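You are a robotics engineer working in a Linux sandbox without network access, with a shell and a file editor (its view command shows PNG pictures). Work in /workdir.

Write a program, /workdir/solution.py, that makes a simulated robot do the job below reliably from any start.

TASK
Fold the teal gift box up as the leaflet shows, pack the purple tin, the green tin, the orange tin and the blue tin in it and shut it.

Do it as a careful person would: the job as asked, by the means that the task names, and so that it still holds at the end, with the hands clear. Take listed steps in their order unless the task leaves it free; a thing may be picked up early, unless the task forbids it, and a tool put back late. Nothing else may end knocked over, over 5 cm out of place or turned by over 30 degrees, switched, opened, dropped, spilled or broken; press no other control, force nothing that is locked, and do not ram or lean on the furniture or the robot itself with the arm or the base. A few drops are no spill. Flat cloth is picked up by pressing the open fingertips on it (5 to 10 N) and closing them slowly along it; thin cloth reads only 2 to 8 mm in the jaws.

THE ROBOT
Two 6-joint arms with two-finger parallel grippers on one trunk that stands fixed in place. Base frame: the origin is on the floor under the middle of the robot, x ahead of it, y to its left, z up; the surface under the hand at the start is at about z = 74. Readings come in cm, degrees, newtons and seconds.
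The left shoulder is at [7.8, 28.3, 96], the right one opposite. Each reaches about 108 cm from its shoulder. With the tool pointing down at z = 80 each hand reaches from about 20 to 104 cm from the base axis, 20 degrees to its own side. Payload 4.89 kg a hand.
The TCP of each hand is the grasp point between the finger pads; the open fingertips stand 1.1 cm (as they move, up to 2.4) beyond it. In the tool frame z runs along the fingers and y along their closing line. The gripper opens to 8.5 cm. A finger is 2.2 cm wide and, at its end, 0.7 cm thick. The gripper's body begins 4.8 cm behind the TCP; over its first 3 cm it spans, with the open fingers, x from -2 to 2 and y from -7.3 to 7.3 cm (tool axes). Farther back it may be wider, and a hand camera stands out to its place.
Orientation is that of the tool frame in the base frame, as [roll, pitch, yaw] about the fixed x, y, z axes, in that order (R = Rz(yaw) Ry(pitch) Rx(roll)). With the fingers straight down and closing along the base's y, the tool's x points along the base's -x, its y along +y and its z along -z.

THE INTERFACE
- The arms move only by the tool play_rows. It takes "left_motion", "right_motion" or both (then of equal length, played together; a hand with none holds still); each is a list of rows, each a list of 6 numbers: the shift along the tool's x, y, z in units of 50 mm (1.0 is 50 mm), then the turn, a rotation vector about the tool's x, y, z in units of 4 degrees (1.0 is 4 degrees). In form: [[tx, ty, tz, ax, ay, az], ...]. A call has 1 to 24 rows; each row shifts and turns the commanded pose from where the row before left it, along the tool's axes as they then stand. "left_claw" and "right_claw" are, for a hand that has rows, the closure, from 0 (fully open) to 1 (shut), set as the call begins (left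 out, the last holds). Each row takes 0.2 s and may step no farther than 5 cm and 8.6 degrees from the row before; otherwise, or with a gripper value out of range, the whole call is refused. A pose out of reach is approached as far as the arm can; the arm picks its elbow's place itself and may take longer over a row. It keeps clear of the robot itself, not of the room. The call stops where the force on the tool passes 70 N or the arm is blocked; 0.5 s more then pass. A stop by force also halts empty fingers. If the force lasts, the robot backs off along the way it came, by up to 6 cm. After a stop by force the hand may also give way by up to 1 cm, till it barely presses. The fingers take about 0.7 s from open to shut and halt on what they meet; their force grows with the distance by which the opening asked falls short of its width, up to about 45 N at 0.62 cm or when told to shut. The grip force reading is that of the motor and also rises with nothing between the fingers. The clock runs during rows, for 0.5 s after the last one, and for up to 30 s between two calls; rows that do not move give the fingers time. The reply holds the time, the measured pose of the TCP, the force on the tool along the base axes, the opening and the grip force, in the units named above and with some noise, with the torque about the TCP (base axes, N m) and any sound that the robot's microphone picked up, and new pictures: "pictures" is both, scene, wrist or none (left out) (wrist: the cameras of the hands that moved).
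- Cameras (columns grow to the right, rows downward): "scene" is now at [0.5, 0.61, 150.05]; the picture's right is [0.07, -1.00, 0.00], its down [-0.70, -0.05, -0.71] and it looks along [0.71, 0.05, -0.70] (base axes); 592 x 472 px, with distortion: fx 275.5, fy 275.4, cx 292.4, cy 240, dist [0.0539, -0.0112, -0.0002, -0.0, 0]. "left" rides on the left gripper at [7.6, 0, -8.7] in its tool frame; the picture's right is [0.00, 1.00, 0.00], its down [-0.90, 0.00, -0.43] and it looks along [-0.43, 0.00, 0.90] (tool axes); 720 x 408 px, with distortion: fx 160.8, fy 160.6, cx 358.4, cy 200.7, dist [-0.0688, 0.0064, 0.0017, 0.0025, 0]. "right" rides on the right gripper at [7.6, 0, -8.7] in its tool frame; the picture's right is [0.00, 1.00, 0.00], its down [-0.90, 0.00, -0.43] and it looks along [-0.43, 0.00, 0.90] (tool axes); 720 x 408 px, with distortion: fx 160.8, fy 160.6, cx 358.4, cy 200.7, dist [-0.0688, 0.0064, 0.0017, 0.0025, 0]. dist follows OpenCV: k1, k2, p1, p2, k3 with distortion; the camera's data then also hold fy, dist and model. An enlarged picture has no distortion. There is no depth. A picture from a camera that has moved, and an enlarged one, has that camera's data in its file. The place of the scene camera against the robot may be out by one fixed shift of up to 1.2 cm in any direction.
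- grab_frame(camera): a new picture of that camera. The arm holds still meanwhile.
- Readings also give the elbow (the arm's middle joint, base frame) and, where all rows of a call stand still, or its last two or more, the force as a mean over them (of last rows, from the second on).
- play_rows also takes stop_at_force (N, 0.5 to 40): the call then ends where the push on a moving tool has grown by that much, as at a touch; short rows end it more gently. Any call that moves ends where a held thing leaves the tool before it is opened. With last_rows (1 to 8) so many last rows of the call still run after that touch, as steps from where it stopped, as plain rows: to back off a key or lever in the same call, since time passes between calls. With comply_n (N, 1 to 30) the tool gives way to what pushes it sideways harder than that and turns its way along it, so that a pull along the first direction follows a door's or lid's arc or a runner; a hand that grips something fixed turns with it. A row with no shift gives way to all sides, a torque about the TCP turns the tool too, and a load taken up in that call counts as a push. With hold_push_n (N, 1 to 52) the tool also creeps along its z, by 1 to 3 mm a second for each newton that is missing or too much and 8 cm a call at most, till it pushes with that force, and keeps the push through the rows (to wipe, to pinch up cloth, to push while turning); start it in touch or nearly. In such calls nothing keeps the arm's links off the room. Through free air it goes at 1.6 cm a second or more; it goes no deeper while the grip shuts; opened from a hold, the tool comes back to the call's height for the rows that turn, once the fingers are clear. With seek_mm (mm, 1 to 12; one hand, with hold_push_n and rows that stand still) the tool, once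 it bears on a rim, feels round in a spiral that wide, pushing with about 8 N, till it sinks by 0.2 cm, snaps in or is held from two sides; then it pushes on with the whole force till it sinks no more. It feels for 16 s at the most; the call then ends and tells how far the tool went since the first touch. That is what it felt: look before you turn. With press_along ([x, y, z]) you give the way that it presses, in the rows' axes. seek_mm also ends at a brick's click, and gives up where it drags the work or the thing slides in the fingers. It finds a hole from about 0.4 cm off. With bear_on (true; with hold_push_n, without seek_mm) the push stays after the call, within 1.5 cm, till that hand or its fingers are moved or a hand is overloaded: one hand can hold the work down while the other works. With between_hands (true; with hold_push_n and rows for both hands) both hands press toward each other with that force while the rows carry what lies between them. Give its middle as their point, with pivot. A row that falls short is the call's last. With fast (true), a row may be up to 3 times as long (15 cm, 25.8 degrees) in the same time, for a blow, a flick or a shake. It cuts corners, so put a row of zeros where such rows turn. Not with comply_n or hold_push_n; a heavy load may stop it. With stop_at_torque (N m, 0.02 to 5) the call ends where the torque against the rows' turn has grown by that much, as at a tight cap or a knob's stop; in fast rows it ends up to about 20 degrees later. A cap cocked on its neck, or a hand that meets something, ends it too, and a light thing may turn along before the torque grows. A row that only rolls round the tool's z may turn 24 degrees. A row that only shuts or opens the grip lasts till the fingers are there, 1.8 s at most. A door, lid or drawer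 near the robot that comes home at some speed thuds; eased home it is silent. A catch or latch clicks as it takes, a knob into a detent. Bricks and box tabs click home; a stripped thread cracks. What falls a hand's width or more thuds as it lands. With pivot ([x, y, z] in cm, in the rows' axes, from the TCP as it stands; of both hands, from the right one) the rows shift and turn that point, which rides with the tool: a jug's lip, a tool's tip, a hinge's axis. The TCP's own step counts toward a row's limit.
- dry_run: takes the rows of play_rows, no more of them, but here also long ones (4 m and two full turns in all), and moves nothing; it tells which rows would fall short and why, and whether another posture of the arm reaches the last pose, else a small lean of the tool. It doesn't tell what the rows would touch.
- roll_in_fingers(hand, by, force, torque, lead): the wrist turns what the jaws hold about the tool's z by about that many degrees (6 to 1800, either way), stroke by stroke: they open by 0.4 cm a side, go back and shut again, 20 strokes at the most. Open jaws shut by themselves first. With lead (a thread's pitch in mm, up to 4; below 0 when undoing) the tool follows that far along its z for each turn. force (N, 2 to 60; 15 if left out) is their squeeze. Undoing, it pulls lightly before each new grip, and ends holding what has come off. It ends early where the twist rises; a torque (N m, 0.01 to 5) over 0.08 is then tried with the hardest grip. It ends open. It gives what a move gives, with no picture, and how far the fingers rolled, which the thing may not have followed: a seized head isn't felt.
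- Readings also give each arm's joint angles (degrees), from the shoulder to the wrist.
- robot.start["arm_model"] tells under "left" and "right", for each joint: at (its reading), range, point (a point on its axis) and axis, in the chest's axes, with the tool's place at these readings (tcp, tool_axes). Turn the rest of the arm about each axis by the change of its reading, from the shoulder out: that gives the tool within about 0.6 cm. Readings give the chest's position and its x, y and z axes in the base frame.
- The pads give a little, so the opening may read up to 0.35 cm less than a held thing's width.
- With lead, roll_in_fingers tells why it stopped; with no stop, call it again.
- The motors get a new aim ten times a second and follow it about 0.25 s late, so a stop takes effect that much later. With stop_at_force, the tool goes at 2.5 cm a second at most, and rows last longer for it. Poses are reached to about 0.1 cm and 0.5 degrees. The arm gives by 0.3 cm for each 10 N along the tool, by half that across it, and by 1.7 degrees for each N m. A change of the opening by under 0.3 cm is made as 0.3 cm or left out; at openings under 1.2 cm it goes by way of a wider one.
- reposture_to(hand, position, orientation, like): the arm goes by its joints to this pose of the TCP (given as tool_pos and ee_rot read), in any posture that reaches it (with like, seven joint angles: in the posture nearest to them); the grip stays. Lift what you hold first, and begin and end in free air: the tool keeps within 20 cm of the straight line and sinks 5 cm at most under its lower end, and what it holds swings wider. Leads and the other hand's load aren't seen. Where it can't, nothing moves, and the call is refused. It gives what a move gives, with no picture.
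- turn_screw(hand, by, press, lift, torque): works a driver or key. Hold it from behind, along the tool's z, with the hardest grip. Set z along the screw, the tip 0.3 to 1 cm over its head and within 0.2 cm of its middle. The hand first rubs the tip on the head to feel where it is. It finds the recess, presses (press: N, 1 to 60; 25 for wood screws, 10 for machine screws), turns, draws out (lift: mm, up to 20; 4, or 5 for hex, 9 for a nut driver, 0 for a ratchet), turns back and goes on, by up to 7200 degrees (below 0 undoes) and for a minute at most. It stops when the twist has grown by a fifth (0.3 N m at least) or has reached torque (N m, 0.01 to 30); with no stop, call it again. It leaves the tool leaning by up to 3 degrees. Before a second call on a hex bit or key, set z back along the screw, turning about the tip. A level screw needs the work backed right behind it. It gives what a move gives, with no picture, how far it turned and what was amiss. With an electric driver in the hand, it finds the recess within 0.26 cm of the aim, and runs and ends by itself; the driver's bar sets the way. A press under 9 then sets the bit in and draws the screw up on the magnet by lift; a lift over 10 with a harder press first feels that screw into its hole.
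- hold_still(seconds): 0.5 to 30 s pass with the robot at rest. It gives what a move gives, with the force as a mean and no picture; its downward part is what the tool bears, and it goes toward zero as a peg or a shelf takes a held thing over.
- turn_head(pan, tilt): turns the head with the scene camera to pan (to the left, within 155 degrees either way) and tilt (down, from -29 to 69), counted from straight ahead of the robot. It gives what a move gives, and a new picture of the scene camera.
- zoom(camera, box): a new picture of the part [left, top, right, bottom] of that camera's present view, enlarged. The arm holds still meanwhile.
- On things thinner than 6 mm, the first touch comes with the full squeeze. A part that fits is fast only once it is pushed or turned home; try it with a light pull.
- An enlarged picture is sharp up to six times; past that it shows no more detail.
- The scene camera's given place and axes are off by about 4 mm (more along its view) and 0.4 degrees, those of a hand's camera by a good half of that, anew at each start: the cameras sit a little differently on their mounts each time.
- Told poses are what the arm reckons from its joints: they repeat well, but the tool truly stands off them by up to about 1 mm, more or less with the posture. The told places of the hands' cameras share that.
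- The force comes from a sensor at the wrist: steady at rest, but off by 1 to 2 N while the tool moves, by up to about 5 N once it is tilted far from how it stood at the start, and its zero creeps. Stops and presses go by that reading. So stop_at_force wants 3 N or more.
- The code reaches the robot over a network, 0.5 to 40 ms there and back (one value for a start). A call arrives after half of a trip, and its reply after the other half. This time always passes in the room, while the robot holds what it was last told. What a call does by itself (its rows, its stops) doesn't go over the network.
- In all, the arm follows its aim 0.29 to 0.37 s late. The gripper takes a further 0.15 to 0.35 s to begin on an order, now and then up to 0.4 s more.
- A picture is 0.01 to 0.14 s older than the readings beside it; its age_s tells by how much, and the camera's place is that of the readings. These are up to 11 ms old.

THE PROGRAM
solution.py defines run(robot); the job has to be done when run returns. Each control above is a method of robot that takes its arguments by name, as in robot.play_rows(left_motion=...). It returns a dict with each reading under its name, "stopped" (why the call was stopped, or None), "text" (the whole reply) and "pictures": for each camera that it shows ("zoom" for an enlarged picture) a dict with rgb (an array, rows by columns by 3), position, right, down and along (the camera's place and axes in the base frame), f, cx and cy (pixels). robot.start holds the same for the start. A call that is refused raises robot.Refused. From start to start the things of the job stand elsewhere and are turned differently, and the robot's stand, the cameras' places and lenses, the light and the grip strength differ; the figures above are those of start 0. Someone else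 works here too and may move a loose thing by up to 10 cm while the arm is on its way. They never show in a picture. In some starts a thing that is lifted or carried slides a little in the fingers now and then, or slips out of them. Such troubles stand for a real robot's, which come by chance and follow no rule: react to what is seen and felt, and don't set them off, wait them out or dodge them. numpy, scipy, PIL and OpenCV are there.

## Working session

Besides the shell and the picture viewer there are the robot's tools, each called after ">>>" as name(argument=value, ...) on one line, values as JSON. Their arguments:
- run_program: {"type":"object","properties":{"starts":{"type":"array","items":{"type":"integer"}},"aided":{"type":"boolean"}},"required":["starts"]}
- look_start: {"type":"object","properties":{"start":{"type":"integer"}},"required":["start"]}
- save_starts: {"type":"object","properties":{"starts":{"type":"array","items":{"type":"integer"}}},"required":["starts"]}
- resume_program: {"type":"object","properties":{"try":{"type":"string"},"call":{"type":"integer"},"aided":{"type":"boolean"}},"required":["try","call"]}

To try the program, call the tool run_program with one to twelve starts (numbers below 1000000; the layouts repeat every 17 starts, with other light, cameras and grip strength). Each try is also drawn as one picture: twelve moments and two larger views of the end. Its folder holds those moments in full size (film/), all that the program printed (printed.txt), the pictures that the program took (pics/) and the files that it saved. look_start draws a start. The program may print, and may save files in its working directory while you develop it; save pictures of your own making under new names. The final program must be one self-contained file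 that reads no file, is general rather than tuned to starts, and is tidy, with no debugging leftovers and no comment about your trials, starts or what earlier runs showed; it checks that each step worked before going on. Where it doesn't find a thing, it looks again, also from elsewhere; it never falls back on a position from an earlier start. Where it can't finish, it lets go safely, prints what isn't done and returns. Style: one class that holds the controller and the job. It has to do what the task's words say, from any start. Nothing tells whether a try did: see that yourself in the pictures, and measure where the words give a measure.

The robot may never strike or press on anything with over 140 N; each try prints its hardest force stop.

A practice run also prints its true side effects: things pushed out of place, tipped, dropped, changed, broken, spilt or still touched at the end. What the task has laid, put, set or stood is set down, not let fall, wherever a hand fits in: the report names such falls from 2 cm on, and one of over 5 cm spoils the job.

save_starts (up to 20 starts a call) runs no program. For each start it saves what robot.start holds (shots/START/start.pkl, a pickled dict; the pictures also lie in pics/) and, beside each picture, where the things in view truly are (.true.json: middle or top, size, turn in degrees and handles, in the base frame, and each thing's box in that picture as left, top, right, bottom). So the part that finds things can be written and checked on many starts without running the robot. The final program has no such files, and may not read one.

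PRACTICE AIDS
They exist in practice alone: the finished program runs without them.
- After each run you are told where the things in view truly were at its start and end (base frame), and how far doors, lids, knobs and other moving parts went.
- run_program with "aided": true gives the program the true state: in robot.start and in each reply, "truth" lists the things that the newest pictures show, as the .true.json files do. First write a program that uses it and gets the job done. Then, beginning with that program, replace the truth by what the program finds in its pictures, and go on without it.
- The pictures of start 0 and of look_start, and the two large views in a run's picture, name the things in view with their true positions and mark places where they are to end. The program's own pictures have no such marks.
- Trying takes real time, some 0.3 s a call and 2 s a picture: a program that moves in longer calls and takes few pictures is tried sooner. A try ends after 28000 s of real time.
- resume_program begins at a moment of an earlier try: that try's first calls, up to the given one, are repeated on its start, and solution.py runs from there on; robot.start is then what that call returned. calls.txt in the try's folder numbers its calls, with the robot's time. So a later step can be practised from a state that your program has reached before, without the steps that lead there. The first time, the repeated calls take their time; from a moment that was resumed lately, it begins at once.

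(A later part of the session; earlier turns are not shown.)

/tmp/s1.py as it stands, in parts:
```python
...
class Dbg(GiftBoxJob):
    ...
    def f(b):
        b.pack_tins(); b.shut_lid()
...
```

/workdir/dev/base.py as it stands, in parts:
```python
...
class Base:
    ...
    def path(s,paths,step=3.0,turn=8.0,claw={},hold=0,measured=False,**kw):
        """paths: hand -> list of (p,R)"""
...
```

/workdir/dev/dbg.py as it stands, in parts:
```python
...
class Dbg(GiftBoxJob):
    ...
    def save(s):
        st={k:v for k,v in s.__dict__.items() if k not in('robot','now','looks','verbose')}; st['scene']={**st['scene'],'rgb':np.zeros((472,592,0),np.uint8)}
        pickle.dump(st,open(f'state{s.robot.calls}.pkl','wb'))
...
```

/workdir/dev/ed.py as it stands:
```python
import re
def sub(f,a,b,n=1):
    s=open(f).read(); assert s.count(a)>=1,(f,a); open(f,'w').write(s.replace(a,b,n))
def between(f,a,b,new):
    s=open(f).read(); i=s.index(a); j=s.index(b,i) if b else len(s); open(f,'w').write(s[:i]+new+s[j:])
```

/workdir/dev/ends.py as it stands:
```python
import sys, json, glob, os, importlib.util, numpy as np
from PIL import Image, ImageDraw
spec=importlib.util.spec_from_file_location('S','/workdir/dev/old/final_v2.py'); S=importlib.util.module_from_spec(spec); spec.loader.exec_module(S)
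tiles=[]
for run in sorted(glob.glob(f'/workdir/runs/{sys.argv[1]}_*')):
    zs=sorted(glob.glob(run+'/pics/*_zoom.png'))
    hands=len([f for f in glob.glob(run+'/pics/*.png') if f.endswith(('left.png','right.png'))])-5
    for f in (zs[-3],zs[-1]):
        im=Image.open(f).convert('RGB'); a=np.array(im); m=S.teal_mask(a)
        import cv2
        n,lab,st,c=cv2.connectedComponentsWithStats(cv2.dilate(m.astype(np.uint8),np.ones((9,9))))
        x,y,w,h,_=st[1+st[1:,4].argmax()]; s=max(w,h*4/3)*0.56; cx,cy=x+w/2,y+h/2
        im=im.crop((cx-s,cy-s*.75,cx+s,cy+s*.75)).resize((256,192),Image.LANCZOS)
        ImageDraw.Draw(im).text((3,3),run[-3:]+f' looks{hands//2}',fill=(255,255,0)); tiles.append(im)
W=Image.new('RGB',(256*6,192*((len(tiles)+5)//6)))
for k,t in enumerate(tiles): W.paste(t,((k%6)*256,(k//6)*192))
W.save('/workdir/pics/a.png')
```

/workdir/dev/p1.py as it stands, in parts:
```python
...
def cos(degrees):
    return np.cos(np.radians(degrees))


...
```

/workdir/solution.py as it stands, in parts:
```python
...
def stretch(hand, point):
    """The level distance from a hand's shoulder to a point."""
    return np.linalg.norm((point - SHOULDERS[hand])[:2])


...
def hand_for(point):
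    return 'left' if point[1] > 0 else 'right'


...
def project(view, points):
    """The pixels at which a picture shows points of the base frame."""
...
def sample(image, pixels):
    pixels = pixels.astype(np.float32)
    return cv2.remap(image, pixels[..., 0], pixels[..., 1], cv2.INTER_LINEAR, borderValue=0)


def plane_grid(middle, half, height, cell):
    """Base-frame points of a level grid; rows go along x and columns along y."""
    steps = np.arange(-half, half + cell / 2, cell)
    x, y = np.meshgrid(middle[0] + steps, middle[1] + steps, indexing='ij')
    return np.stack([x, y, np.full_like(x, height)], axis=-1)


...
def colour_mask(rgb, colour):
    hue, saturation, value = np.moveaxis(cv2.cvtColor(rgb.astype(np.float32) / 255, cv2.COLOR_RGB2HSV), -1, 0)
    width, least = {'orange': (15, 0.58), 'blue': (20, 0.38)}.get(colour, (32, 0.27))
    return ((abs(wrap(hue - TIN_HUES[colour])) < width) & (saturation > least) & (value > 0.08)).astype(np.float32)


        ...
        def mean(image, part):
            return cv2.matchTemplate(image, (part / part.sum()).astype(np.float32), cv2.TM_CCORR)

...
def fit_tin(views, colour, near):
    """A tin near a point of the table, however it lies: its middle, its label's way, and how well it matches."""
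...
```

View /workdir/pics/a.png

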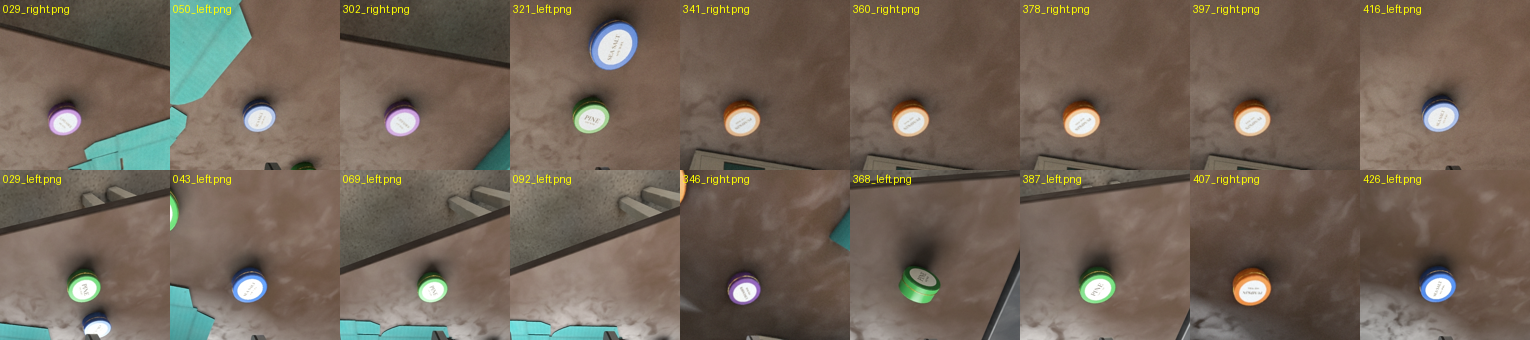

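```bash
cd /workdir && cat > dev/t321.py <<'E'
import sys, json, glob, numpy as np
sys.path.insert(0,'/workdir')
import solution as S
from PIL import Image
np.set_printoptions(precision=2,suppress=True)
def load(f):
    v=json.load(open(f[:-4]+'.json')); v['position']=np.array(v['position'],float); v['axes']=np.array([v['right'],v['down'],v['along']],float)
    v['rgb']=np.array(Image.open(f).convert('RGB')); return v
run='runs/103_start321'
hs=sorted(f for f in glob.glob(f'{run}/pics/*.png') if f.endswith(('left.png','right.png')))[5:]
zs=[f"{run}/pics/{int(f.split('/')[-1][:3])+1:03d}_zoom.png" for f in hs]
for k,c in enumerate('purple blue purple green orange orange orange orange blue'.split()):
    vs=[load(z) for z in zs[2*k:2*k+2]]
    ps=[]
    for v in vs:
        m=S.colour_mask(v['rgb'],c); ys,xs=np.nonzero(m); ray=np.array([(np.median(xs)-v['cx'])/v['f'],(np.median(ys)-v['cy'])/v['f'],1])@v['axes']
        ps.append(v['position']+ray*(75.5-v['position'][2])/ray[2])
    near=np.mean(ps,axis=0); near[2]=74
    mid,face,sc=S.fit_tin(vs,c,near)
    hand=S.hand_for(mid)
    print(c,mid,face,round(sc,2),'above',round(mid[2]-75.1,2),'stretch',round(S.stretch(hand,mid),1))
E
python3 dev/t321.py
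```

```text
purple [ 64.79 -29.3   75.73] [0.02 0.01 1.  ] 1.21 above 0.63 stretch 60.1
blue [75.03 23.73 75.02] [0.03 0.06 1.  ] 1.22 above -0.08 stretch 71.4
purple [ 63.79 -33.21  75.82] [0.08 0.07 0.99] 1.2 above 0.72 stretch 58.5
green [91.2  31.32 74.89] [ 0.03 -0.01  1.  ] 1.44 above -0.21 stretch 85.9
orange [ 85.07 -32.42  75.8 ] [-0.25 -0.01  0.97] 1.42 above 0.7 stretch 79.6
orange [ 84.2  -33.15  75.74] [-0.27 -0.03  0.96] 1.41 above 0.64 stretch 78.7
orange [ 84.14 -33.17  75.75] [-0.23 -0.02  0.97] 1.41 above 0.65 stretch 78.6
orange [ 84.12 -33.09  75.71] [-0.26 -0.05  0.96] 1.39 above 0.61 stretch 78.6
blue [82.29 33.22 75.03] [-0.19 -0.    0.98] 1.26 above -0.07 stretch 76.8
```

```bash
cd /workdir; cat > dev/tflat.py <<'E'
import sys, json, glob, pickle, numpy as np
from multiprocessing import Pool
sys.path.insert(0,'/workdir')
import solution as S, cv2
cv2.setNumThreads(1)
from PIL import Image
def load(f):
    v=json.load(open(f[:-4]+'.json')); v['position']=np.array(v['position'],float); v['axes']=np.array([v['right'],v['down'],v['along']],float)
    v['rgb']=np.array(Image.open(f).convert('RGB')); return v
def one(job):
    run,hand,zs=job
    vs=[load(z) for z in zs]
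    best=None
    mids=[]
    for v in vs:
        h,w=v['rgb'].shape[:2]; ray=np.array([(w/2-v['cx'])/v['f'],(h*.62-v['cy'])/v['f'],1])@v['axes']
        mids.append(v['position']+ray*(75.5-v['position'][2])/ray[2])
    g=S.plane_grid(np.mean(mids,axis=0),7,75.6,0.3)
    for c in S.TIN_HUES:
        a=1
        for v in vs: a=a*cv2.GaussianBlur(S.sample(S.colour_mask(v['rgb'],c),S.project(v,g)),(0,0),4)
        if best is None or a.max()>best[0]: best=(a.max(),c,g[np.unravel_index(a.argmax(),a.shape)])
    near=best[2].copy(); near[2]=74
    mid,face,sc=S.fit_tin(vs,best[1],near)
    return run,hand,zs[0][-12:-9],best[1],mid,face,sc
jobs=[]
for run in sorted(glob.glob('runs/097_*')+glob.glob('runs/10[23]_*')):
    hs=sorted(f for f in glob.glob(f'{run}/pics/*.png') if f.endswith(('left.png','right.png')))[5:]
    zs=[f"{run}/pics/{int(f.split('/')[-1][:3])+1:03d}_zoom.png" for f in hs]
    jobs+=[(run[5:],hs[k].split('_')[-1][:-4],zs[k:k+2]) for k in range(0,len(zs)-1,2)]
with Pool(2) as p: R=p.map(one,jobs)
pickle.dump(R,open('dev/flat.pkl','wb'))
ok=[r for r in R if r[6]>0.9]
ab=np.array([r[4][2]-75.1 for r in ok]); ti=np.degrees(np.arccos([r[5][2] for r in ok]))
print(len(R),len(ok),'above pct',np.percentile(ab,[0,2,10,50,90,98,100]).round(2),'tilt',np.percentile(ti,[0,10,50,90,98,100]).round(0),'score',np.percentile([r[6] for r in ok],[0,2,10,50]).round(2))
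for r in R:
    a=r[4][2]-75.1; t=np.degrees(np.arccos(r[5][2]))
    if r[6]<1.05 or abs(a)>0.5 or t>19: print(*r[:4],round(a,2),round(t),round(r[6],2))
E
time python3 dev/tflat.py; grep -n "above" dev/p3.py
```

```text
187 186 above pct [-0.45 -0.39 -0.3   0.03  0.38  0.68  0.92] tilt [ 0.  1.  3. 13. 14. 89.] score [1.02 1.16 1.22 1.38]
097_start301 left 051 blue -0.05 11 1.02
097_start306 right 338 orange 0.52 4 1.61
102_start311 right 361 orange 0.6 3 1.55
103_start2025 left 093 purple 0.58 30 0.25
103_start2025 left 369 green 0.92 89 1.63
103_start321 right 303 purple 0.54 14 1.2
103_start321 right 342 orange 0.72 14 1.42
103_start321 right 361 orange 0.71 12 1.41
103_start321 right 379 orange 0.67 14 1.41
103_start321 right 398 orange 0.74 14 1.4
103_start77777 right 316 purple 0.54 2 1.65
103_start77777 right 355 orange 0.62 1 1.63
74:        above = middle[2] - self.table - CARD * self.in_tray(middle) - TIN_HEIGHT / 2
75:        if above < 0.6:
77:            middle, face = middle - sight * above / sight[2], UP * np.sign(face[2])
real	2m9.760s
user	3m13.247s
sys	0m57.013s
```

```bash
cd /workdir && python3 - <<'E'
s=open('dev/tflat.py').read()
a=s.index("for run in sorted("); b=s.index("with Pool")
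s=s[:a]+'''import os
for run in sorted(glob.glob('runs/068_*')+glob.glob('runs/07[0-6]_*')):
    hs=sorted(f for f in glob.glob(f'{run}/pics/*.png') if f.endswith(('left.png','right.png')))
    num=lambda f:int(f.split('/')[-1][:3]); z=lambda f:f"{run}/pics/{num(f)+1:03d}_zoom.png"
    hs=[f for f in hs if os.path.exists(z(f))]
    jobs+=[(run[5:],a.split('_')[-1][:-4],[z(a),z(b)]) for a,b in zip(hs,hs[1:]) if num(b)-num(a)<=4 and a[-8:]==b[-8:]]
print(len(jobs),flush=True)
'''+s[b:].replace("flat.pkl","flat2.pkl")
s=s[:s.index("for r in R:")]+'''print(' '.join(f"({a:.2f},{t:.0f})" for t,a in sorted((t,a) for a,t in zip(ab,ti) if t>16 or a>0.7)))
'''
open('dev/tflat2.py','w').write(s)
E
time python3 dev/tflat2.py
```

```text
254
254 192 above pct [-0.43 -0.38 -0.11  0.22  1.55  1.87  4.75] tilt [  0.   2.  10.  88. 126. 179.] score [0.9  0.99 1.1  1.28]
(0.78,1) (1.01,1) (1.06,2) (0.75,2) (0.93,2) (0.71,3) (0.86,4) (0.80,5) (4.75,13) (1.02,13) (0.94,15) (0.70,19) (1.09,19) (1.61,38) (1.45,50) (2.62,59) (1.76,83) (1.56,83) (1.67,83) (1.59,84) (1.51,84) (1.53,85) (1.71,85) (1.57,86) (1.76,86) (1.66,86) (2.11,87) (1.00,87) (1.56,88) (1.70,88) (1.57,88) (1.56,89) (1.28,89) (1.36,89) (1.50,89) (1.44,90) (1.55,90) (1.43,90) (1.42,90) (1.18,91) (1.54,93) (1.93,93) (1.48,94) (1.70,95) (1.85,97) (0.88,115) (0.05,175) (0.10,178) (0.08,178) (0.38,179)
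real	3m0.152s
user	4m27.058s
sys	1m23.629s
```

```bash
cd /workdir/dev && python3 - <<'E'
from ed import *
sub('p3.py',"        if above < 0.6:\n","        stands_flat = above < (1.4 if abs(face[2]) > cos(25) else 0.4)\n        if stands_flat:\n")
E
./mk.sh p1.py p2.py p3.py p4.py p5.py; cd ..; diff dev/old/final_v2.py solution.py; cp solution.py dev/old/final_v3.py
```

```text
922c922,923
<         if above < 0.6:
---
>         stands_flat = above < (1.4 if abs(face[2]) > cos(25) else 0.4)
>         if stands_flat:
```

>>> run_program(starts=[321,325,326,327,328,329,330,331,332])

```text
start 321: the program ran to its end; ended at 729 s after 350 calls; force stops 0; side effects: none; picture: runs/104_start321/film.png
truly, at the start (base frame, cm): teal gift box middle [71.6, -4.7, 74.1], turned 37.0 degrees; purple tin middle [64.9, -29.1, 75.1], turned 61.0 degrees; teal gift box inside top [71.5, -4.6, 74.3], turned 37.0 degrees; green tin middle [91.0, 31.1, 75.1], turned 63.0 degrees; orange tin middle [85.3, -32.2, 75.1], turned -41.0 degrees; blue tin middle [74.9, 23.5, 75.1], turned 157.0 degrees; teal gift box lid flap middle [53.1, 20.1, 74.1], turned to 0.0 degrees (shut 90.0, open 0.0); teal gift box right lid wing middle [66.3, 18.0, 74.1], turned to 0.0 degrees (shut 90.0, open 0.0); teal gift box lid middle [59.0, 12.2, 74.1], turned to -0.0 degrees (shut 90.0, open 0.0); teal gift box left side middle [63.3, -10.9, 74.1], turned to 0.0 degrees (shut 90.0, open 0.0); teal gift box left front ear middle [69.9, -19.7, 74.1], turned to -0.0 degrees (shut 90.0, open 0.0); teal gift box left lid wing middle [51.3, 6.9, 74.1], turned to 0.0 degrees (shut 90.0, open 0.0); teal gift box left back ear middle [56.9, -2.2, 74.1], turned to 0.0 degrees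 (shut 90.0, open 0.0); teal gift box right back ear middle [73.4, 10.1, 74.1], turned to 0.0 degrees (shut 90.0, open 0.0); teal gift box back wall middle [65.1, 4.0, 74.1], turned to -0.0 degrees (shut 90.0, open 0.0); teal gift box front wall middle [78.1, -13.4, 74.1], turned to -0.0 degrees (shut 90.0, open 0.0)
truly, at the end (base frame, cm): teal gift box middle [71.3, -7.1, 74.1], turned -2.0 degrees; blue tin middle [68.1, -3.8, 75.4], turned 123.0 degrees
truly, parts that move: teal gift box lid flap turns from 90 (shut) to 0 (open) degrees: 0 at the start, 0 to 96.2 on the way, 86 at the end; teal gift box right lid wing turns from 90 (shut) to 0 (open) degrees: 0 at the start, 0 to 160.7 on the way, 95.1 at the end; teal gift box lid turns from 90 (shut) to 0 (open) degrees: -0 at the start, -0.6 to 93.5 on the way, 93.5 at the end; teal gift box left side turns from 90 (shut) to 0 (open) degrees: 0 at the start, 0 to 141.7 on the way, 89.3 at the end; teal gift box left front ear turns from 90 (shut) to 0 (open) degrees: -0 at the start, -16.1 to 163.1 on the way, 89.5 at the end; teal gift box left lid wing turns from 90 (shut) to 0 (open) degrees: 0 at the start, 0 to 161 on the way, 94.3 at the end; teal gift box left back ear turns from 90 (shut) to 0 (open) degrees: 0 at the start, -16 to 150.3 on the way, 89.3 at the end; teal gift box right back ear turns from 90 (shut) to 0 (open) degrees: 0 at the start, -23.8 to 148.3 on the way, 85.1 at the end
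The box is folded, packed and shut.

start 325: the program ran to its end; ended at 728 s after 350 calls; force stops 0; side effects: none; picture: runs/104_start325/film.png
truly, at the start (base frame, cm): teal gift box middle [74.0, -7.2, 74.1], turned -22.0 degrees; purple tin middle [88.2, -24.9, 75.1], turned -138.0 degrees; teal gift box inside top [74.0, -7.1, 74.3], turned -22.0 degrees; green tin middle [65.0, 29.0, 75.1], turned 8.0 degrees; orange tin middle [77.4, -37.8, 75.1], turned -88.0 degrees; blue tin middle [74.0, 30.8, 75.1], turned 146.0 degrees; teal gift box inner wall middle [68.0, -21.9, 74.1], turned to 0.0 degrees (shut 90.0, open 0.0); teal gift box wall top middle [69.0, -19.6, 74.1], turned to 0.0 degrees (shut 90.0, open 0.0); teal gift box front wall middle [69.9, -17.3, 74.1], turned to -0.0 degrees (shut 90.0, open 0.0); teal gift box left front ear middle [60.3, -13.6, 74.1], turned to -0.0 degrees (shut 90.0, open 0.0); teal gift box right front ear middle [79.4, -21.3, 74.1], turned to -0.0 degrees (shut 90.0, open 0.0); teal gift box left side middle [64.4, -3.4, 74.1], turned to 0.0 degrees (shut 90.0, open 0.0); teal gift box right side middle [83.5, -11.1, 74.1], turned to 0.0 degrees (shut 90.0, open 0.0); teal gift box left back ear middle [68.5, 6.6, 74.1], turned to 0.0 degrees (shut 90.0, open 0.0); teal gift box left lid wing middle [73.4, 16.1, 74.1], turned to 0.0 degrees (shut 90.0, open 0.0); teal gift box back wall middle [78.0, 2.8, 74.1], turned to -0.0 degrees (shut 90.0, open 0.0)
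truly, at the end (base frame, cm): teal gift box middle [71.5, -7.1, 74.1], turned -2.0 degrees; purple tin middle [74.7, -10.2, 75.4], turned 164.0 degrees; orange tin middle [68.3, -9.9, 75.4], turned -48.0 degrees; blue tin middle [68.3, -3.8, 75.4], turned 123.0 degrees
truly, parts that move: teal gift box inner wall turns from 90 (shut) to 0 (open) degrees: 0 at the start, 0 to 109.1 on the way, 88.4 at the end; teal gift box wall top turns from 90 (shut) to 0 (open) degrees: 0 at the start, 0 to 97.7 on the way, 90.6 at the end; teal gift box front wall turns from 90 (shut) to 0 (open) degrees: -0 at the start, -0.2 to 92.8 on the way, 89.3 at the end; teal gift box left front ear turns from 90 (shut) to 0 (open) degrees: -0 at the start, -22.1 to 160.6 on the way, 89.5 at the end; teal gift box right front ear turns from 90 (shut) to 0 (open) degrees: -0 at the start, -13.4 to 160.1 on the way, 89.5 at the end; teal gift box left side turns from 90 (shut) to 0 (open) degrees: 0 at the start, 0 to 143.8 on the way, 89.3 at the end; teal gift box right side turns from 90 (shut) to 0 (open) degrees: 0 at the start, 0 to 140.8 on the way, 89.2 at the end; teal gift box left back ear turns from 90 (shut) to 0 (open) degrees: 0 at the start, -22 to 150.3 on the way, 89.3 at the end
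The box is folded, packed and shut.

start 326: the program ran to its end; ended at 755 s after 362 calls; force stops 0; side effects: none; picture: runs/104_start326/film.png
truly, at the start (base frame, cm): teal gift box middle [71.8, -8.5, 74.1], turned -13.0 degrees; purple tin middle [61.8, -35.0, 75.1], turned 94.0 degrees; teal gift box inside top [71.8, -8.3, 74.3], turned -13.0 degrees; green tin middle [78.5, 32.1, 75.1], turned -63.0 degrees; orange tin middle [86.6, -34.6, 75.1], turned -85.0 degrees; blue tin middle [89.0, 24.0, 75.1], turned -32.0 degrees; teal gift box inner wall middle [68.1, -23.8, 74.1], turned to 0.0 degrees (shut 90.0, open 0.0); teal gift box left front ear middle [59.2, -16.8, 74.1], turned to -0.0 degrees (shut 90.0, open 0.0); teal gift box wall top middle [68.7, -21.4, 74.1], turned to -0.0 degrees (shut 90.0, open 0.0); teal gift box front wall middle [69.3, -19.0, 74.1], turned to -0.0 degrees (shut 90.0, open 0.0); teal gift box left lid wing middle [67.7, 14.5, 74.1], turned to 0.0 degrees (shut 90.0, open 0.0); teal gift box left back ear middle [64.3, 4.4, 74.1], turned to 0.0 degrees (shut 90.0, open 0.0); teal gift box right front ear middle [79.2, -21.6, 74.1], turned to -0.0 degrees (shut 90.0, open 0.0); teal gift box left side middle [61.8, -6.1, 74.1], turned to 0.0 degrees (shut 90.0, open 0.0); teal gift box lid middle [76.7, 12.1, 74.1], turned to 0.0 degrees (shut 90.0, open 0.0); teal gift box back wall middle [74.3, 2.0, 74.1], turned to -0.0 degrees (shut 90.0, open 0.0)
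truly, at the end (base frame, cm): teal gift box middle [71.4, -7.1, 74.1], turned -2.0 degrees; purple tin middle [74.3, -9.9, 75.4], turned 41.0 degrees; green tin middle [74.9, -3.8, 75.4], turned -4.0 degrees; orange tin middle [68.1, -10.1, 75.4], turned -126.0 degrees; blue tin middle [68.4, -3.6, 75.4], turned -66.0 degrees
truly, parts that move: teal gift box inner wall turns from 90 (shut) to 0 (open) degrees: 0 at the start, 0 to 109.1 on the way, 88.5 at the end; teal gift box left front ear turns from 90 (shut) to 0 (open) degrees: -0 at the start, -13.5 to 159.8 on the way, 89.5 at the end; teal gift box wall top turns from 90 (shut) to 0 (open) degrees: -0 at the start, -0 to 97.4 on the way, 90.6 at the end; teal gift box front wall turns from 90 (shut) to 0 (open) degrees: -0 at the start, -0.2 to 92.4 on the way, 89.3 at the end; teal gift box left lid wing turns from 90 (shut) to 0 (open) degrees: 0 at the start, 0 to 157.8 on the way, 92.9 at the end; teal gift box left back ear turns from 90 (shut) to 0 (open) degrees: 0 at the start, -13.5 to 146.5 on the way, 89.3 at the end; teal gift box right front ear turns from 90 (shut) to 0 (open) degrees: -0 at the start, -25.7 to 161.7 on the way, 89.5 at the end; teal gift box left side turns from 90 (shut) to 0 (open) degrees: 0 at the start, 0 to 140.8 on the way, 89.3 at the end
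The box is folded, packed and shut.

start 327: the program ran to its end; ended at 673 s after 315 calls; force stops 0; side effects: none; picture: runs/104_start327/film.png
truly, at the start (base frame, cm): teal gift box middle [77.3, -8.7, 74.1], turned -1.0 degrees; purple tin middle [77.5, -34.4, 75.1], turned -49.0 degrees; teal gift box inside top [77.3, -8.6, 74.3], turned -1.0 degrees; green tin middle [66.2, 30.0, 75.1], turned 141.0 degrees; orange tin middle [91.8, -32.5, 75.1], turned -51.0 degrees; blue tin middle [75.7, 42.9, 75.1], turned -109.0 degrees; teal gift box left front ear middle [66.8, -19.5, 74.1], turned to -0.0 degrees (shut 90.0, open 0.0); teal gift box inner wall middle [76.9, -24.5, 74.1], turned to 0.0 degrees (shut 90.0, open 0.0); teal gift box wall top middle [77.0, -22.1, 74.1], turned to 0.0 degrees (shut 90.0, open 0.0); teal gift box front wall middle [77.1, -19.6, 74.1], turned to -0.0 degrees (shut 90.0, open 0.0); teal gift box left side middle [67.0, -8.5, 74.1], turned to 0.0 degrees (shut 90.0, open 0.0); teal gift box right front ear middle [87.3, -20.0, 74.1], turned to -0.0 degrees (shut 90.0, open 0.0); teal gift box left lid wing middle [68.4, 12.9, 74.1], turned to 0.0 degrees (shut 90.0, open 0.0); teal gift box left back ear middle [67.2, 2.2, 74.1], turned to 0.0 degrees (shut 90.0, open 0.0); teal gift box right side middle [87.6, -9.0, 74.1], turned to 0.0 degrees (shut 90.0, open 0.0); teal gift box back wall middle [77.5, 2.1, 74.1], turned to -0.0 degrees (shut 90.0, open 0.0)
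truly, at the end (base frame, cm): teal gift box middle [71.4, -6.9, 74.1], turned -2.0 degrees; orange tin middle [68.3, -9.8, 75.4], turned -14.0 degrees; blue tin middle [68.3, -3.6, 75.4], turned -156.0 degrees
truly, parts that move: teal gift box left front ear turns from 90 (shut) to 0 (open) degrees: -0 at the start, -13.9 to 159.3 on the way, 89.5 at the end; teal gift box inner wall turns from 90 (shut) to 0 (open) degrees: 0 at the start, 0 to 109.6 on the way, 89.7 at the end; teal gift box wall top turns from 90 (shut) to 0 (open) degrees: 0 at the start, 0 to 94.5 on the way, 89.4 at the end; teal gift box front wall turns from 90 (shut) to 0 (open) degrees: -0 at the start, -0.2 to 92.3 on the way, 89.3 at the end; teal gift box left side turns from 90 (shut) to 0 (open) degrees: 0 at the start, 0 to 141 on the way, 89.2 at the end; teal gift box right front ear turns from 90 (shut) to 0 (open) degrees: -0 at the start, -22.8 to 160.4 on the way, 89.5 at the end; teal gift box left lid wing turns from 90 (shut) to 0 (open) degrees: 0 at the start, 0 to 160.8 on the way, 94.6 at the end; teal gift box left back ear turns from 90 (shut) to 0 (open) degrees: 0 at the start, -13.8 to 150.2 on the way, 89.3 at the end
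The box is folded, packed and shut.

start 328: the program ran to its end; ended at 722 s after 339 calls; force stops 0; side effects: none; picture: runs/104_start328/film.png
truly, at the start (base frame, cm): teal gift box middle [70.0, -7.3, 74.1], turned 25.0 degrees; purple tin middle [94.1, -33.0, 75.1], turned -11.0 degrees; teal gift box inside top [69.9, -7.1, 74.3], turned 25.0 degrees; green tin middle [82.4, 14.8, 75.1], turned 61.0 degrees; orange tin middle [77.0, -38.0, 75.1], turned -150.0 degrees; blue tin middle [74.2, 25.6, 75.1], turned -112.0 degrees; teal gift box left lid wing middle [52.5, 8.2, 74.1], turned to 0.0 degrees (shut 90.0, open 0.0); teal gift box lid middle [61.1, 11.9, 74.1], turned to -0.0 degrees (shut 90.0, open 0.0); teal gift box lid flap middle [57.0, 20.8, 74.1], turned to 0.0 degrees (shut 90.0, open 0.0); teal gift box right lid wing middle [69.5, 16.1, 74.1], turned to 0.0 degrees (shut 90.0, open 0.0); teal gift box left back ear middle [56.1, -1.9, 74.1], turned to 0.0 degrees (shut 90.0, open 0.0); teal gift box back wall middle [65.4, 2.5, 74.1], turned to -0.0 degrees (shut 90.0, open 0.0); teal gift box left front ear middle [65.3, -21.6, 74.1], turned to -0.0 degrees (shut 90.0, open 0.0); teal gift box right back ear middle [74.8, 6.8, 74.1], turned to 0.0 degrees (shut 90.0, open 0.0); teal gift box left side middle [60.6, -11.6, 74.1], turned to 0.0 degrees (shut 90.0, open 0.0); teal gift box wall top middle [75.6, -19.4, 74.1], turned to -0.0 degrees (shut 90.0, open 0.0)
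truly, at the end (base frame, cm): teal gift box middle [71.4, -7.0, 74.1], turned 0.0 degrees; orange tin middle [68.1, -9.9, 75.4], turned -108.0 degrees; blue tin middle [68.3, -3.8, 75.4], turned -144.0 degrees
truly, parts that move: teal gift box left lid wing turns from 90 (shut) to 0 (open) degrees: 0 at the start, 0 to 158.9 on the way, 93.2 at the end; teal gift box lid turns from 90 (shut) to 0 (open) degrees: -0 at the start, -0.7 to 93.2 on the way, 93.2 at the end; teal gift box lid flap turns from 90 (shut) to 0 (open) degrees: 0 at the start, 0 to 97.6 on the way, 86.2 at the end; teal gift box right lid wing turns from 90 (shut) to 0 (open) degrees: 0 at the start, 0 to 160.4 on the way, 94.8 at the end; teal gift box left back ear turns from 90 (shut) to 0 (open) degrees: 0 at the start, -12 to 152.3 on the way, 89.3 at the end; teal gift box back wall turns from 90 (shut) to 0 (open) degrees: -0 at the start, -0.3 to 87.1 on the way, 87.1 at the end; teal gift box left front ear turns from 90 (shut) to 0 (open) degrees: -0 at the start, -12.1 to 161.4 on the way, 89.5 at the end; teal gift box right back ear turns from 90 (shut) to 0 (open) degrees: 0 at the start, -14.1 to 148.6 on the way, 85.2 at the end
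The box is folded, packed and shut.

start 329: the program ran to its end; ended at 666 s after 313 calls; force stops 0; side effects: none; picture: runs/104_start329/film.png
truly, at the start (base frame, cm): teal gift box middle [75.9, -8.5, 74.1], turned -12.0 degrees; purple tin middle [87.0, -31.4, 75.1], turned 160.0 degrees; teal gift box inside top [75.9, -8.3, 74.3], turned -12.0 degrees; green tin middle [78.2, 30.9, 75.1], turned -116.0 degrees; orange tin middle [81.7, -48.0, 75.1], turned 165.0 degrees; blue tin middle [89.3, 31.8, 75.1], turned -173.0 degrees; teal gift box inner wall middle [72.5, -23.9, 74.1], turned to 0.0 degrees (shut 90.0, open 0.0); teal gift box wall top middle [73.1, -21.5, 74.1], turned to 0.0 degrees (shut 90.0, open 0.0); teal gift box front wall middle [73.6, -19.1, 74.1], turned to -0.0 degrees (shut 90.0, open 0.0); teal gift box left front ear middle [63.5, -17.1, 74.1], turned to -0.0 degrees (shut 90.0, open 0.0); teal gift box left lid wing middle [71.2, 14.4, 74.1], turned to 0.0 degrees (shut 90.0, open 0.0); teal gift box right front ear middle [83.6, -21.5, 74.1], turned to -0.0 degrees (shut 90.0, open 0.0); teal gift box left back ear middle [68.1, 4.2, 74.1], turned to 0.0 degrees (shut 90.0, open 0.0); teal gift box lid flap middle [82.4, 21.8, 74.1], turned to 0.0 degrees (shut 90.0, open 0.0); teal gift box lid middle [80.3, 12.2, 74.1], turned to 0.0 degrees (shut 90.0, open 0.0); teal gift box left side middle [65.8, -6.3, 74.1], turned to 0.0 degrees (shut 90.0, open 0.0)
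truly, at the end (base frame, cm): teal gift box middle [76.2, -6.9, 74.1], turned 0.0 degrees; blue tin middle [72.8, -3.6, 75.4], turned 148.0 degrees
truly, parts that move: teal gift box inner wall turns from 90 (shut) to 0 (open) degrees: 0 at the start, 0 to 109.7 on the way, 89.6 at the end; teal gift box wall top turns from 90 (shut) to 0 (open) degrees: 0 at the start, 0 to 94.6 on the way, 89.5 at the end; teal gift box front wall turns from 90 (shut) to 0 (open) degrees: -0 at the start, -0.2 to 91.9 on the way, 89.3 at the end; teal gift box left front ear turns from 90 (shut) to 0 (open) degrees: -0 at the start, -21.8 to 160.2 on the way, 89.5 at the end; teal gift box left lid wing turns from 90 (shut) to 0 (open) degrees: 0 at the start, 0 to 159.3 on the way, 93 at the end; teal gift box right front ear turns from 90 (shut) to 0 (open) degrees: -0 at the start, -22 to 159 on the way, 89.5 at the end; teal gift box left back ear turns from 90 (shut) to 0 (open) degrees: 0 at the start, -21.7 to 150.5 on the way, 89.3 at the end; teal gift box lid flap turns from 90 (shut) to 0 (open) degrees: 0 at the start, 0 to 97.8 on the way, 85.4 at the end
The box is folded, packed and shut.

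start 330: the program ran to its end; ended at 790 s after 393 calls; force stops 0; side effects: none; picture: runs/104_start330/film.png
truly, at the start (base frame, cm): teal gift box middle [73.6, 7.1, 74.1], turned -48.0 degrees; purple tin middle [68.8, -32.4, 75.1], turned -25.0 degrees; teal gift box inside top [73.7, 7.2, 74.3], turned -48.0 degrees; green tin middle [74.9, 33.3, 75.1], turned -111.0 degrees; orange tin middle [73.7, -17.5, 75.1], turned 115.0 degrees; blue tin middle [87.8, 41.2, 75.1], turned -176.0 degrees; teal gift box left back ear middle [74.8, 22.0, 74.1], turned to 0.0 degrees (shut 90.0, open 0.0); teal gift box left side middle [66.8, 14.8, 74.1], turned to 0.0 degrees (shut 90.0, open 0.0); teal gift box right front ear middle [72.2, -7.9, 74.1], turned to -0.0 degrees (shut 90.0, open 0.0); teal gift box inner wall middle [61.9, -3.4, 74.1], turned to 0.0 degrees (shut 90.0, open 0.0); teal gift box left lid wing middle [83.4, 28.4, 74.1], turned to 0.0 degrees (shut 90.0, open 0.0); teal gift box wall top middle [63.7, -1.7, 74.1], turned to -0.0 degrees (shut 90.0, open 0.0); teal gift box front wall middle [65.5, -0.1, 74.1], turned to -0.0 degrees (shut 90.0, open 0.0); teal gift box left front ear middle [58.5, 7.5, 74.1], turned to -0.0 degrees (shut 90.0, open 0.0); teal gift box back wall middle [81.7, 14.3, 74.1], turned to -0.0 degrees (shut 90.0, open 0.0); teal gift box right side middle [80.5, -0.6, 74.1], turned to 0.0 degrees (shut 90.0, open 0.0)
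truly, at the end (base frame, cm): teal gift box middle [71.6, -7.1, 74.1], turned 1.0 degrees; blue tin middle [68.2, -3.7, 75.4], turned 141.0 degrees
truly, parts that move: teal gift box left back ear turns from 90 (shut) to 0 (open) degrees: 0 at the start, -17.2 to 150.6 on the way, 89.3 at the end; teal gift box left side turns from 90 (shut) to 0 (open) degrees: 0 at the start, 0 to 142.1 on the way, 89.2 at the end; teal gift box right front ear turns from 90 (shut) to 0 (open) degrees: -0 at the start, -22.5 to 160.1 on the way, 89.5 at the end; teal gift box inner wall turns from 90 (shut) to 0 (open) degrees: 0 at the start, 0 to 108.6 on the way, 89.4 at the end; teal gift box left lid wing turns from 90 (shut) to 0 (open) degrees: 0 at the start, 0 to 161.4 on the way, 94.3 at the end; teal gift box wall top turns from 90 (shut) to 0 (open) degrees: -0 at the start, -0 to 97.9 on the way, 89.7 at the end; teal gift box front wall turns from 90 (shut) to 0 (open) degrees: -0 at the start, -0.2 to 93.1 on the way, 89.3 at the end; teal gift box left front ear turns from 90 (shut) to 0 (open) degrees: -0 at the start, -17.2 to 161.4 on the way, 89.5 at the end
The box is folded, packed and shut.

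start 331: the program ran to its end; ended at 757 s after 360 calls; force stops 0; side effects: none; picture: runs/104_start331/film.png
truly, at the start (base frame, cm): teal gift box middle [79.2, -15.5, 74.1], turned 22.0 degrees; purple tin middle [68.1, -38.1, 75.1], turned -109.0 degrees; teal gift box inside top [79.1, -15.3, 74.3], turned 22.0 degrees; green tin middle [70.5, 23.7, 75.1], turned 29.0 degrees; orange tin middle [93.4, -38.6, 75.1], turned -25.0 degrees; blue tin middle [81.1, 29.6, 75.1], turned 25.0 degrees; teal gift box lid flap middle [67.8, 13.4, 74.1], turned to 0.0 degrees (shut 90.0, open 0.0); teal gift box lid middle [71.4, 4.2, 74.1], turned to 0.0 degrees (shut 90.0, open 0.0); teal gift box right lid wing middle [80.0, 7.9, 74.1], turned to 0.0 degrees (shut 90.0, open 0.0); teal gift box left lid wing middle [62.6, 1.0, 74.1], turned to 0.0 degrees (shut 90.0, open 0.0); teal gift box left side middle [69.6, -19.2, 74.1], turned to 0.0 degrees (shut 90.0, open 0.0); teal gift box left front ear middle [73.7, -29.5, 74.1], turned to -0.0 degrees (shut 90.0, open 0.0); teal gift box left back ear middle [65.7, -9.2, 74.1], turned to 0.0 degrees (shut 90.0, open 0.0); teal gift box back wall middle [75.2, -5.4, 74.1], turned to -0.0 degrees (shut 90.0, open 0.0); teal gift box right back ear middle [84.8, -1.7, 74.1], turned to 0.0 degrees (shut 90.0, open 0.0)
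truly, at the end (base frame, cm): teal gift box middle [71.5, -7.2, 74.1], turned 1.0 degrees; blue tin middle [68.3, -3.8, 75.4], turned -10.0 degrees
truly, parts that move: teal gift box lid flap turns from 90 (shut) to 0 (open) degrees: 0 at the start, 0 to 99.4 on the way, 85.7 at the end; teal gift box lid turns from 90 (shut) to 0 (open) degrees: 0 at the start, -0.7 to 93.8 on the way, 93.8 at the end; teal gift box right lid wing turns from 90 (shut) to 0 (open) degrees: 0 at the start, 0 to 162.7 on the way, 96.2 at the end; teal gift box left lid wing turns from 90 (shut) to 0 (open) degrees: 0 at the start, 0 to 158.8 on the way, 93.3 at the end; teal gift box left side turns from 90 (shut) to 0 (open) degrees: 0 at the start, 0 to 141.2 on the way, 89.3 at the end; teal gift box left front ear turns from 90 (shut) to 0 (open) degrees: -0 at the start, -14.3 to 159.6 on the way, 89.5 at the end; teal gift box left back ear turns from 90 (shut) to 0 (open) degrees: 0 at the start, -14.3 to 148.8 on the way, 89.3 at the end; teal gift box back wall turns from 90 (shut) to 0 (open) degrees: -0 at the start, -0.3 to 87.1 on the way, 87.1 at the end
The box is folded, packed and shut.

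start 332: the program ran to its end; ended at 704 s after 333 calls; force stops 1, the hardest at 70 N; side effects: none; picture: runs/104_start332/film.png
truly, at the start (base frame, cm): teal gift box middle [73.8, 3.3, 74.1], turned 172.0 degrees; purple tin middle [80.6, -37.0, 75.1], turned 118.0 degrees; teal gift box inside top [73.8, 3.1, 74.3], turned 172.0 degrees; green tin middle [77.3, 30.3, 75.1], turned -110.0 degrees; orange tin middle [68.4, -39.8, 75.1], turned 86.0 degrees; blue tin middle [95.5, 27.4, 75.1], turned -130.0 degrees; teal gift box lid flap middle [69.5, -27.4, 74.1], turned to 0.0 degrees (shut 90.0, open 0.0); teal gift box lid middle [70.9, -17.6, 74.1], turned to 0.0 degrees (shut 90.0, open 0.0); teal gift box left lid wing middle [80.1, -19.2, 74.1], turned to 0.0 degrees (shut 90.0, open 0.0); teal gift box right lid wing middle [61.6, -16.6, 74.1], turned to 0.0 degrees (shut 90.0, open 0.0); teal gift box back wall middle [72.3, -7.4, 74.1], turned to -0.0 degrees (shut 90.0, open 0.0); teal gift box left back ear middle [82.5, -8.8, 74.1], turned to 0.0 degrees (shut 90.0, open 0.0); teal gift box right back ear middle [62.1, -5.9, 74.1], turned to 0.0 degrees (shut 90.0, open 0.0)
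truly, at the end (base frame, cm): teal gift box middle [71.9, 7.3, 74.1], turned -179.0 degrees; purple tin middle [75.2, 4.0, 75.4], turned 71.0 degrees; teal gift box inside top [71.9, 7.1, 74.3], turned -179.0 degrees; green tin middle [75.0, 10.3, 75.4], turned -55.0 degrees; orange tin middle [68.8, 4.1, 75.4], turned 129.0 degrees; blue tin middle [68.6, 10.5, 75.4], turned -165.0 degrees
truly, parts that move: teal gift box lid flap turns from 90 (shut) to 0 (open) degrees: 0 at the start, 0 to 97 on the way, 86 at the end; teal gift box lid turns from 90 (shut) to 0 (open) degrees: 0 at the start, -0.6 to 93.5 on the way, 93.5 at the end; teal gift box left lid wing turns from 90 (shut) to 0 (open) degrees: 0 at the start, 0 to 161 on the way, 95.2 at the end; teal gift box right lid wing turns from 90 (shut) to 0 (open) degrees: 0 at the start, 0 to 160.3 on the way, 94 at the end; teal gift box back wall turns from 90 (shut) to 0 (open) degrees: -0 at the start, -0.3 to 87.1 on the way, 87.1 at the end; teal gift box left back ear turns from 90 (shut) to 0 (open) degrees: 0 at the start, -23.6 to 148.3 on the way, 85 at the end; teal gift box right back ear turns from 90 (shut) to 0 (open) degrees: 0 at the start, -16.2 to 151.1 on the way, 89.3 at the end; teal gift box left side turns from 90 (shut) to 0 (open) degrees: 0 at the start, 0 to 144.4 on the way, 89.1 at the end
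The box is folded, packed and shut.
```

```bash
cd /workdir && cat > dev/moves.py <<'E'
import glob,sys
for run in sorted(glob.glob(f'/workdir/runs/{sys.argv[1]}_*')):
    calls=[l.split() for l in open(run+'/calls.txt')]
    idx=[i for i,c in enumerate(calls) if c[3]=='grab_frame'][4:]
    ns=[]
    for i in idx[1::2]:
        n=0
        while calls[i+2+n][3]=='play_rows': n+=1
        ns.append(n)
    print(run.split('_')[-1],'moves after each tin look',ns,'holds',sum(c[3]=='hold_still' for c in calls),'looks',sum(calls[i][3]=='zoom' and calls[i-1][3] not in('zoom','grab_frame') and (i+1==len(calls) or calls[i+1][3]!='zoom') for i in range(len(calls))))
E
python3 dev/moves.py 104; python3 dev/ends.py 104
```

```text
start321 moves after each tin look [11, 10, 10, 11, 10, 11] holds 10 looks 20
start325 moves after each tin look [11, 10, 10, 11, 10, 11] holds 10 looks 19
start326 moves after each tin look [5, 10, 11, 6, 10, 10, 11] holds 10 looks 19
start327 moves after each tin look [10, 10, 11, 10, 11] holds 10 looks 19
start328 moves after each tin look [11, 10, 10, 11, 10, 11] holds 10 looks 19
start329 moves after each tin look [10, 10, 11, 10, 11] holds 10 looks 19
start330 moves after each tin look [11, 10, 10, 10, 11, 10, 11] holds 10 looks 20
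start331 moves after each tin look [11, 10, 10, 11, 10, 11] holds 10 looks 20
start332 moves after each tin look [10, 11, 10, 11, 10] holds 10 looks 21
```

View /workdir/pics/a.png

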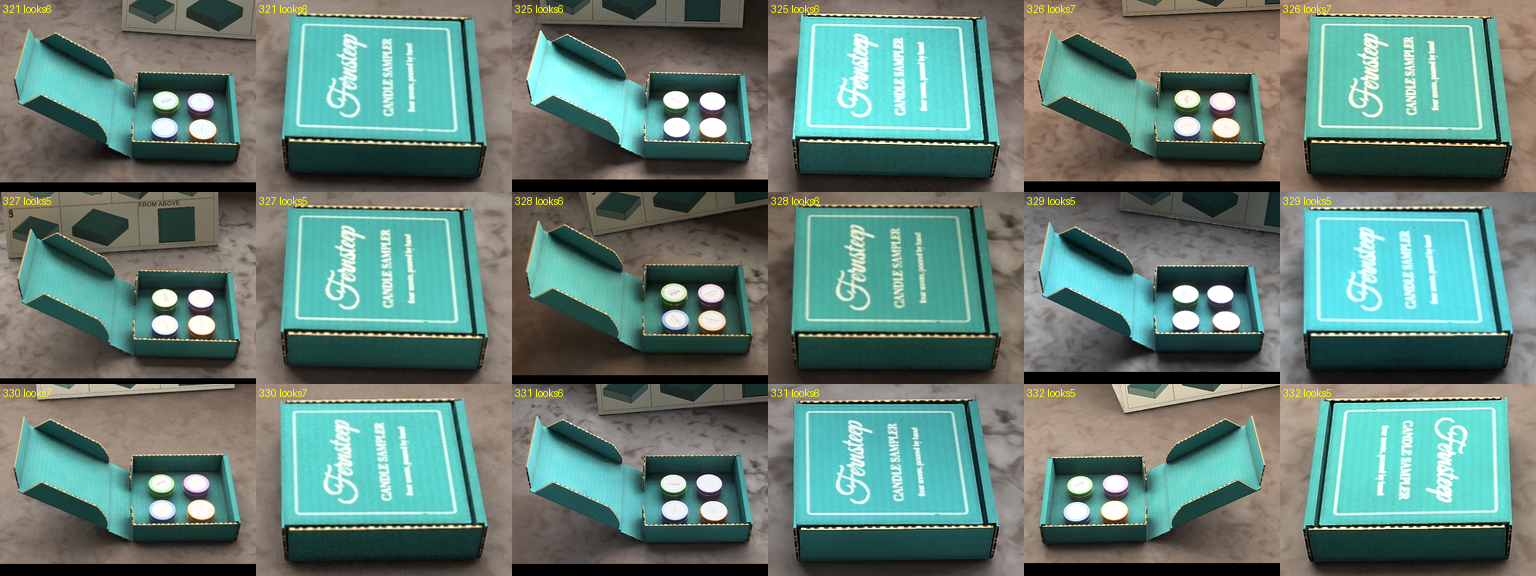

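```bash
cd /workdir; grep -v "play_rows$\|zoom$\|grab_frame$\|hold_still$" runs/104_start332/calls.txt | head -5; python3 - <<'E'
import glob
from PIL import Image, ImageDraw
def seq(run):
    calls=[l.split() for l in open(f'runs/{run}/calls.txt')]; out=[];n=0
    for c in calls:
        if c[3]=='play_rows': n+=1
        elif n: out.append(f"{n}{c[3][0]}@{c[0]}"); n=0
    return ' '.join(out[6:32])
print(seq('104_start332')); print(seq('102_start315'))
run='104_start326'
hs=sorted(f for f in glob.glob(f'runs/{run}/pics/*.png') if f.endswith(('left.png','right.png')))[5:]
W=Image.new('RGB',(150*7,150))
for k,f in enumerate(hs[::2]):
    n=int(f.split('/')[-1][:3]); im=Image.open(f'runs/{run}/pics/{n+1:03d}_zoom.png').convert('RGB'); w,h=im.size
    im=im.crop((w/2-h/2,0,w/2+h/2,h)).resize((150,150)); ImageDraw.Draw(im).text((3,3),f.split('/')[-1],fill=(255,255,0)); W.paste(im,(150*k,0))
W.save('pics/b.png')
E
```

```text
2 4.3 s turn_head
1g@28 10z@40 5z@50 4z@60 12h@73 3z@77 7z@85 5z@91 11h@103 3z@107 2h@110 2z@113 2h@116 2z@119 11h@131 24z@156 6z@163 2h@166 2z@169 2h@172 2z@175 6z@182 8h@191 3z@195 10h@206 3z@210
1g@28 10z@40 5z@50 4z@60 11h@72 3z@76 12h@89 3z@93 2h@96 2z@99 2h@102 2z@105 11h@117 26z@144 19z@164 6z@171 2h@174 2z@177 2h@180 2z@183 6z@190 9h@200 3z@204 10h@215 3z@219 11z@231
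```

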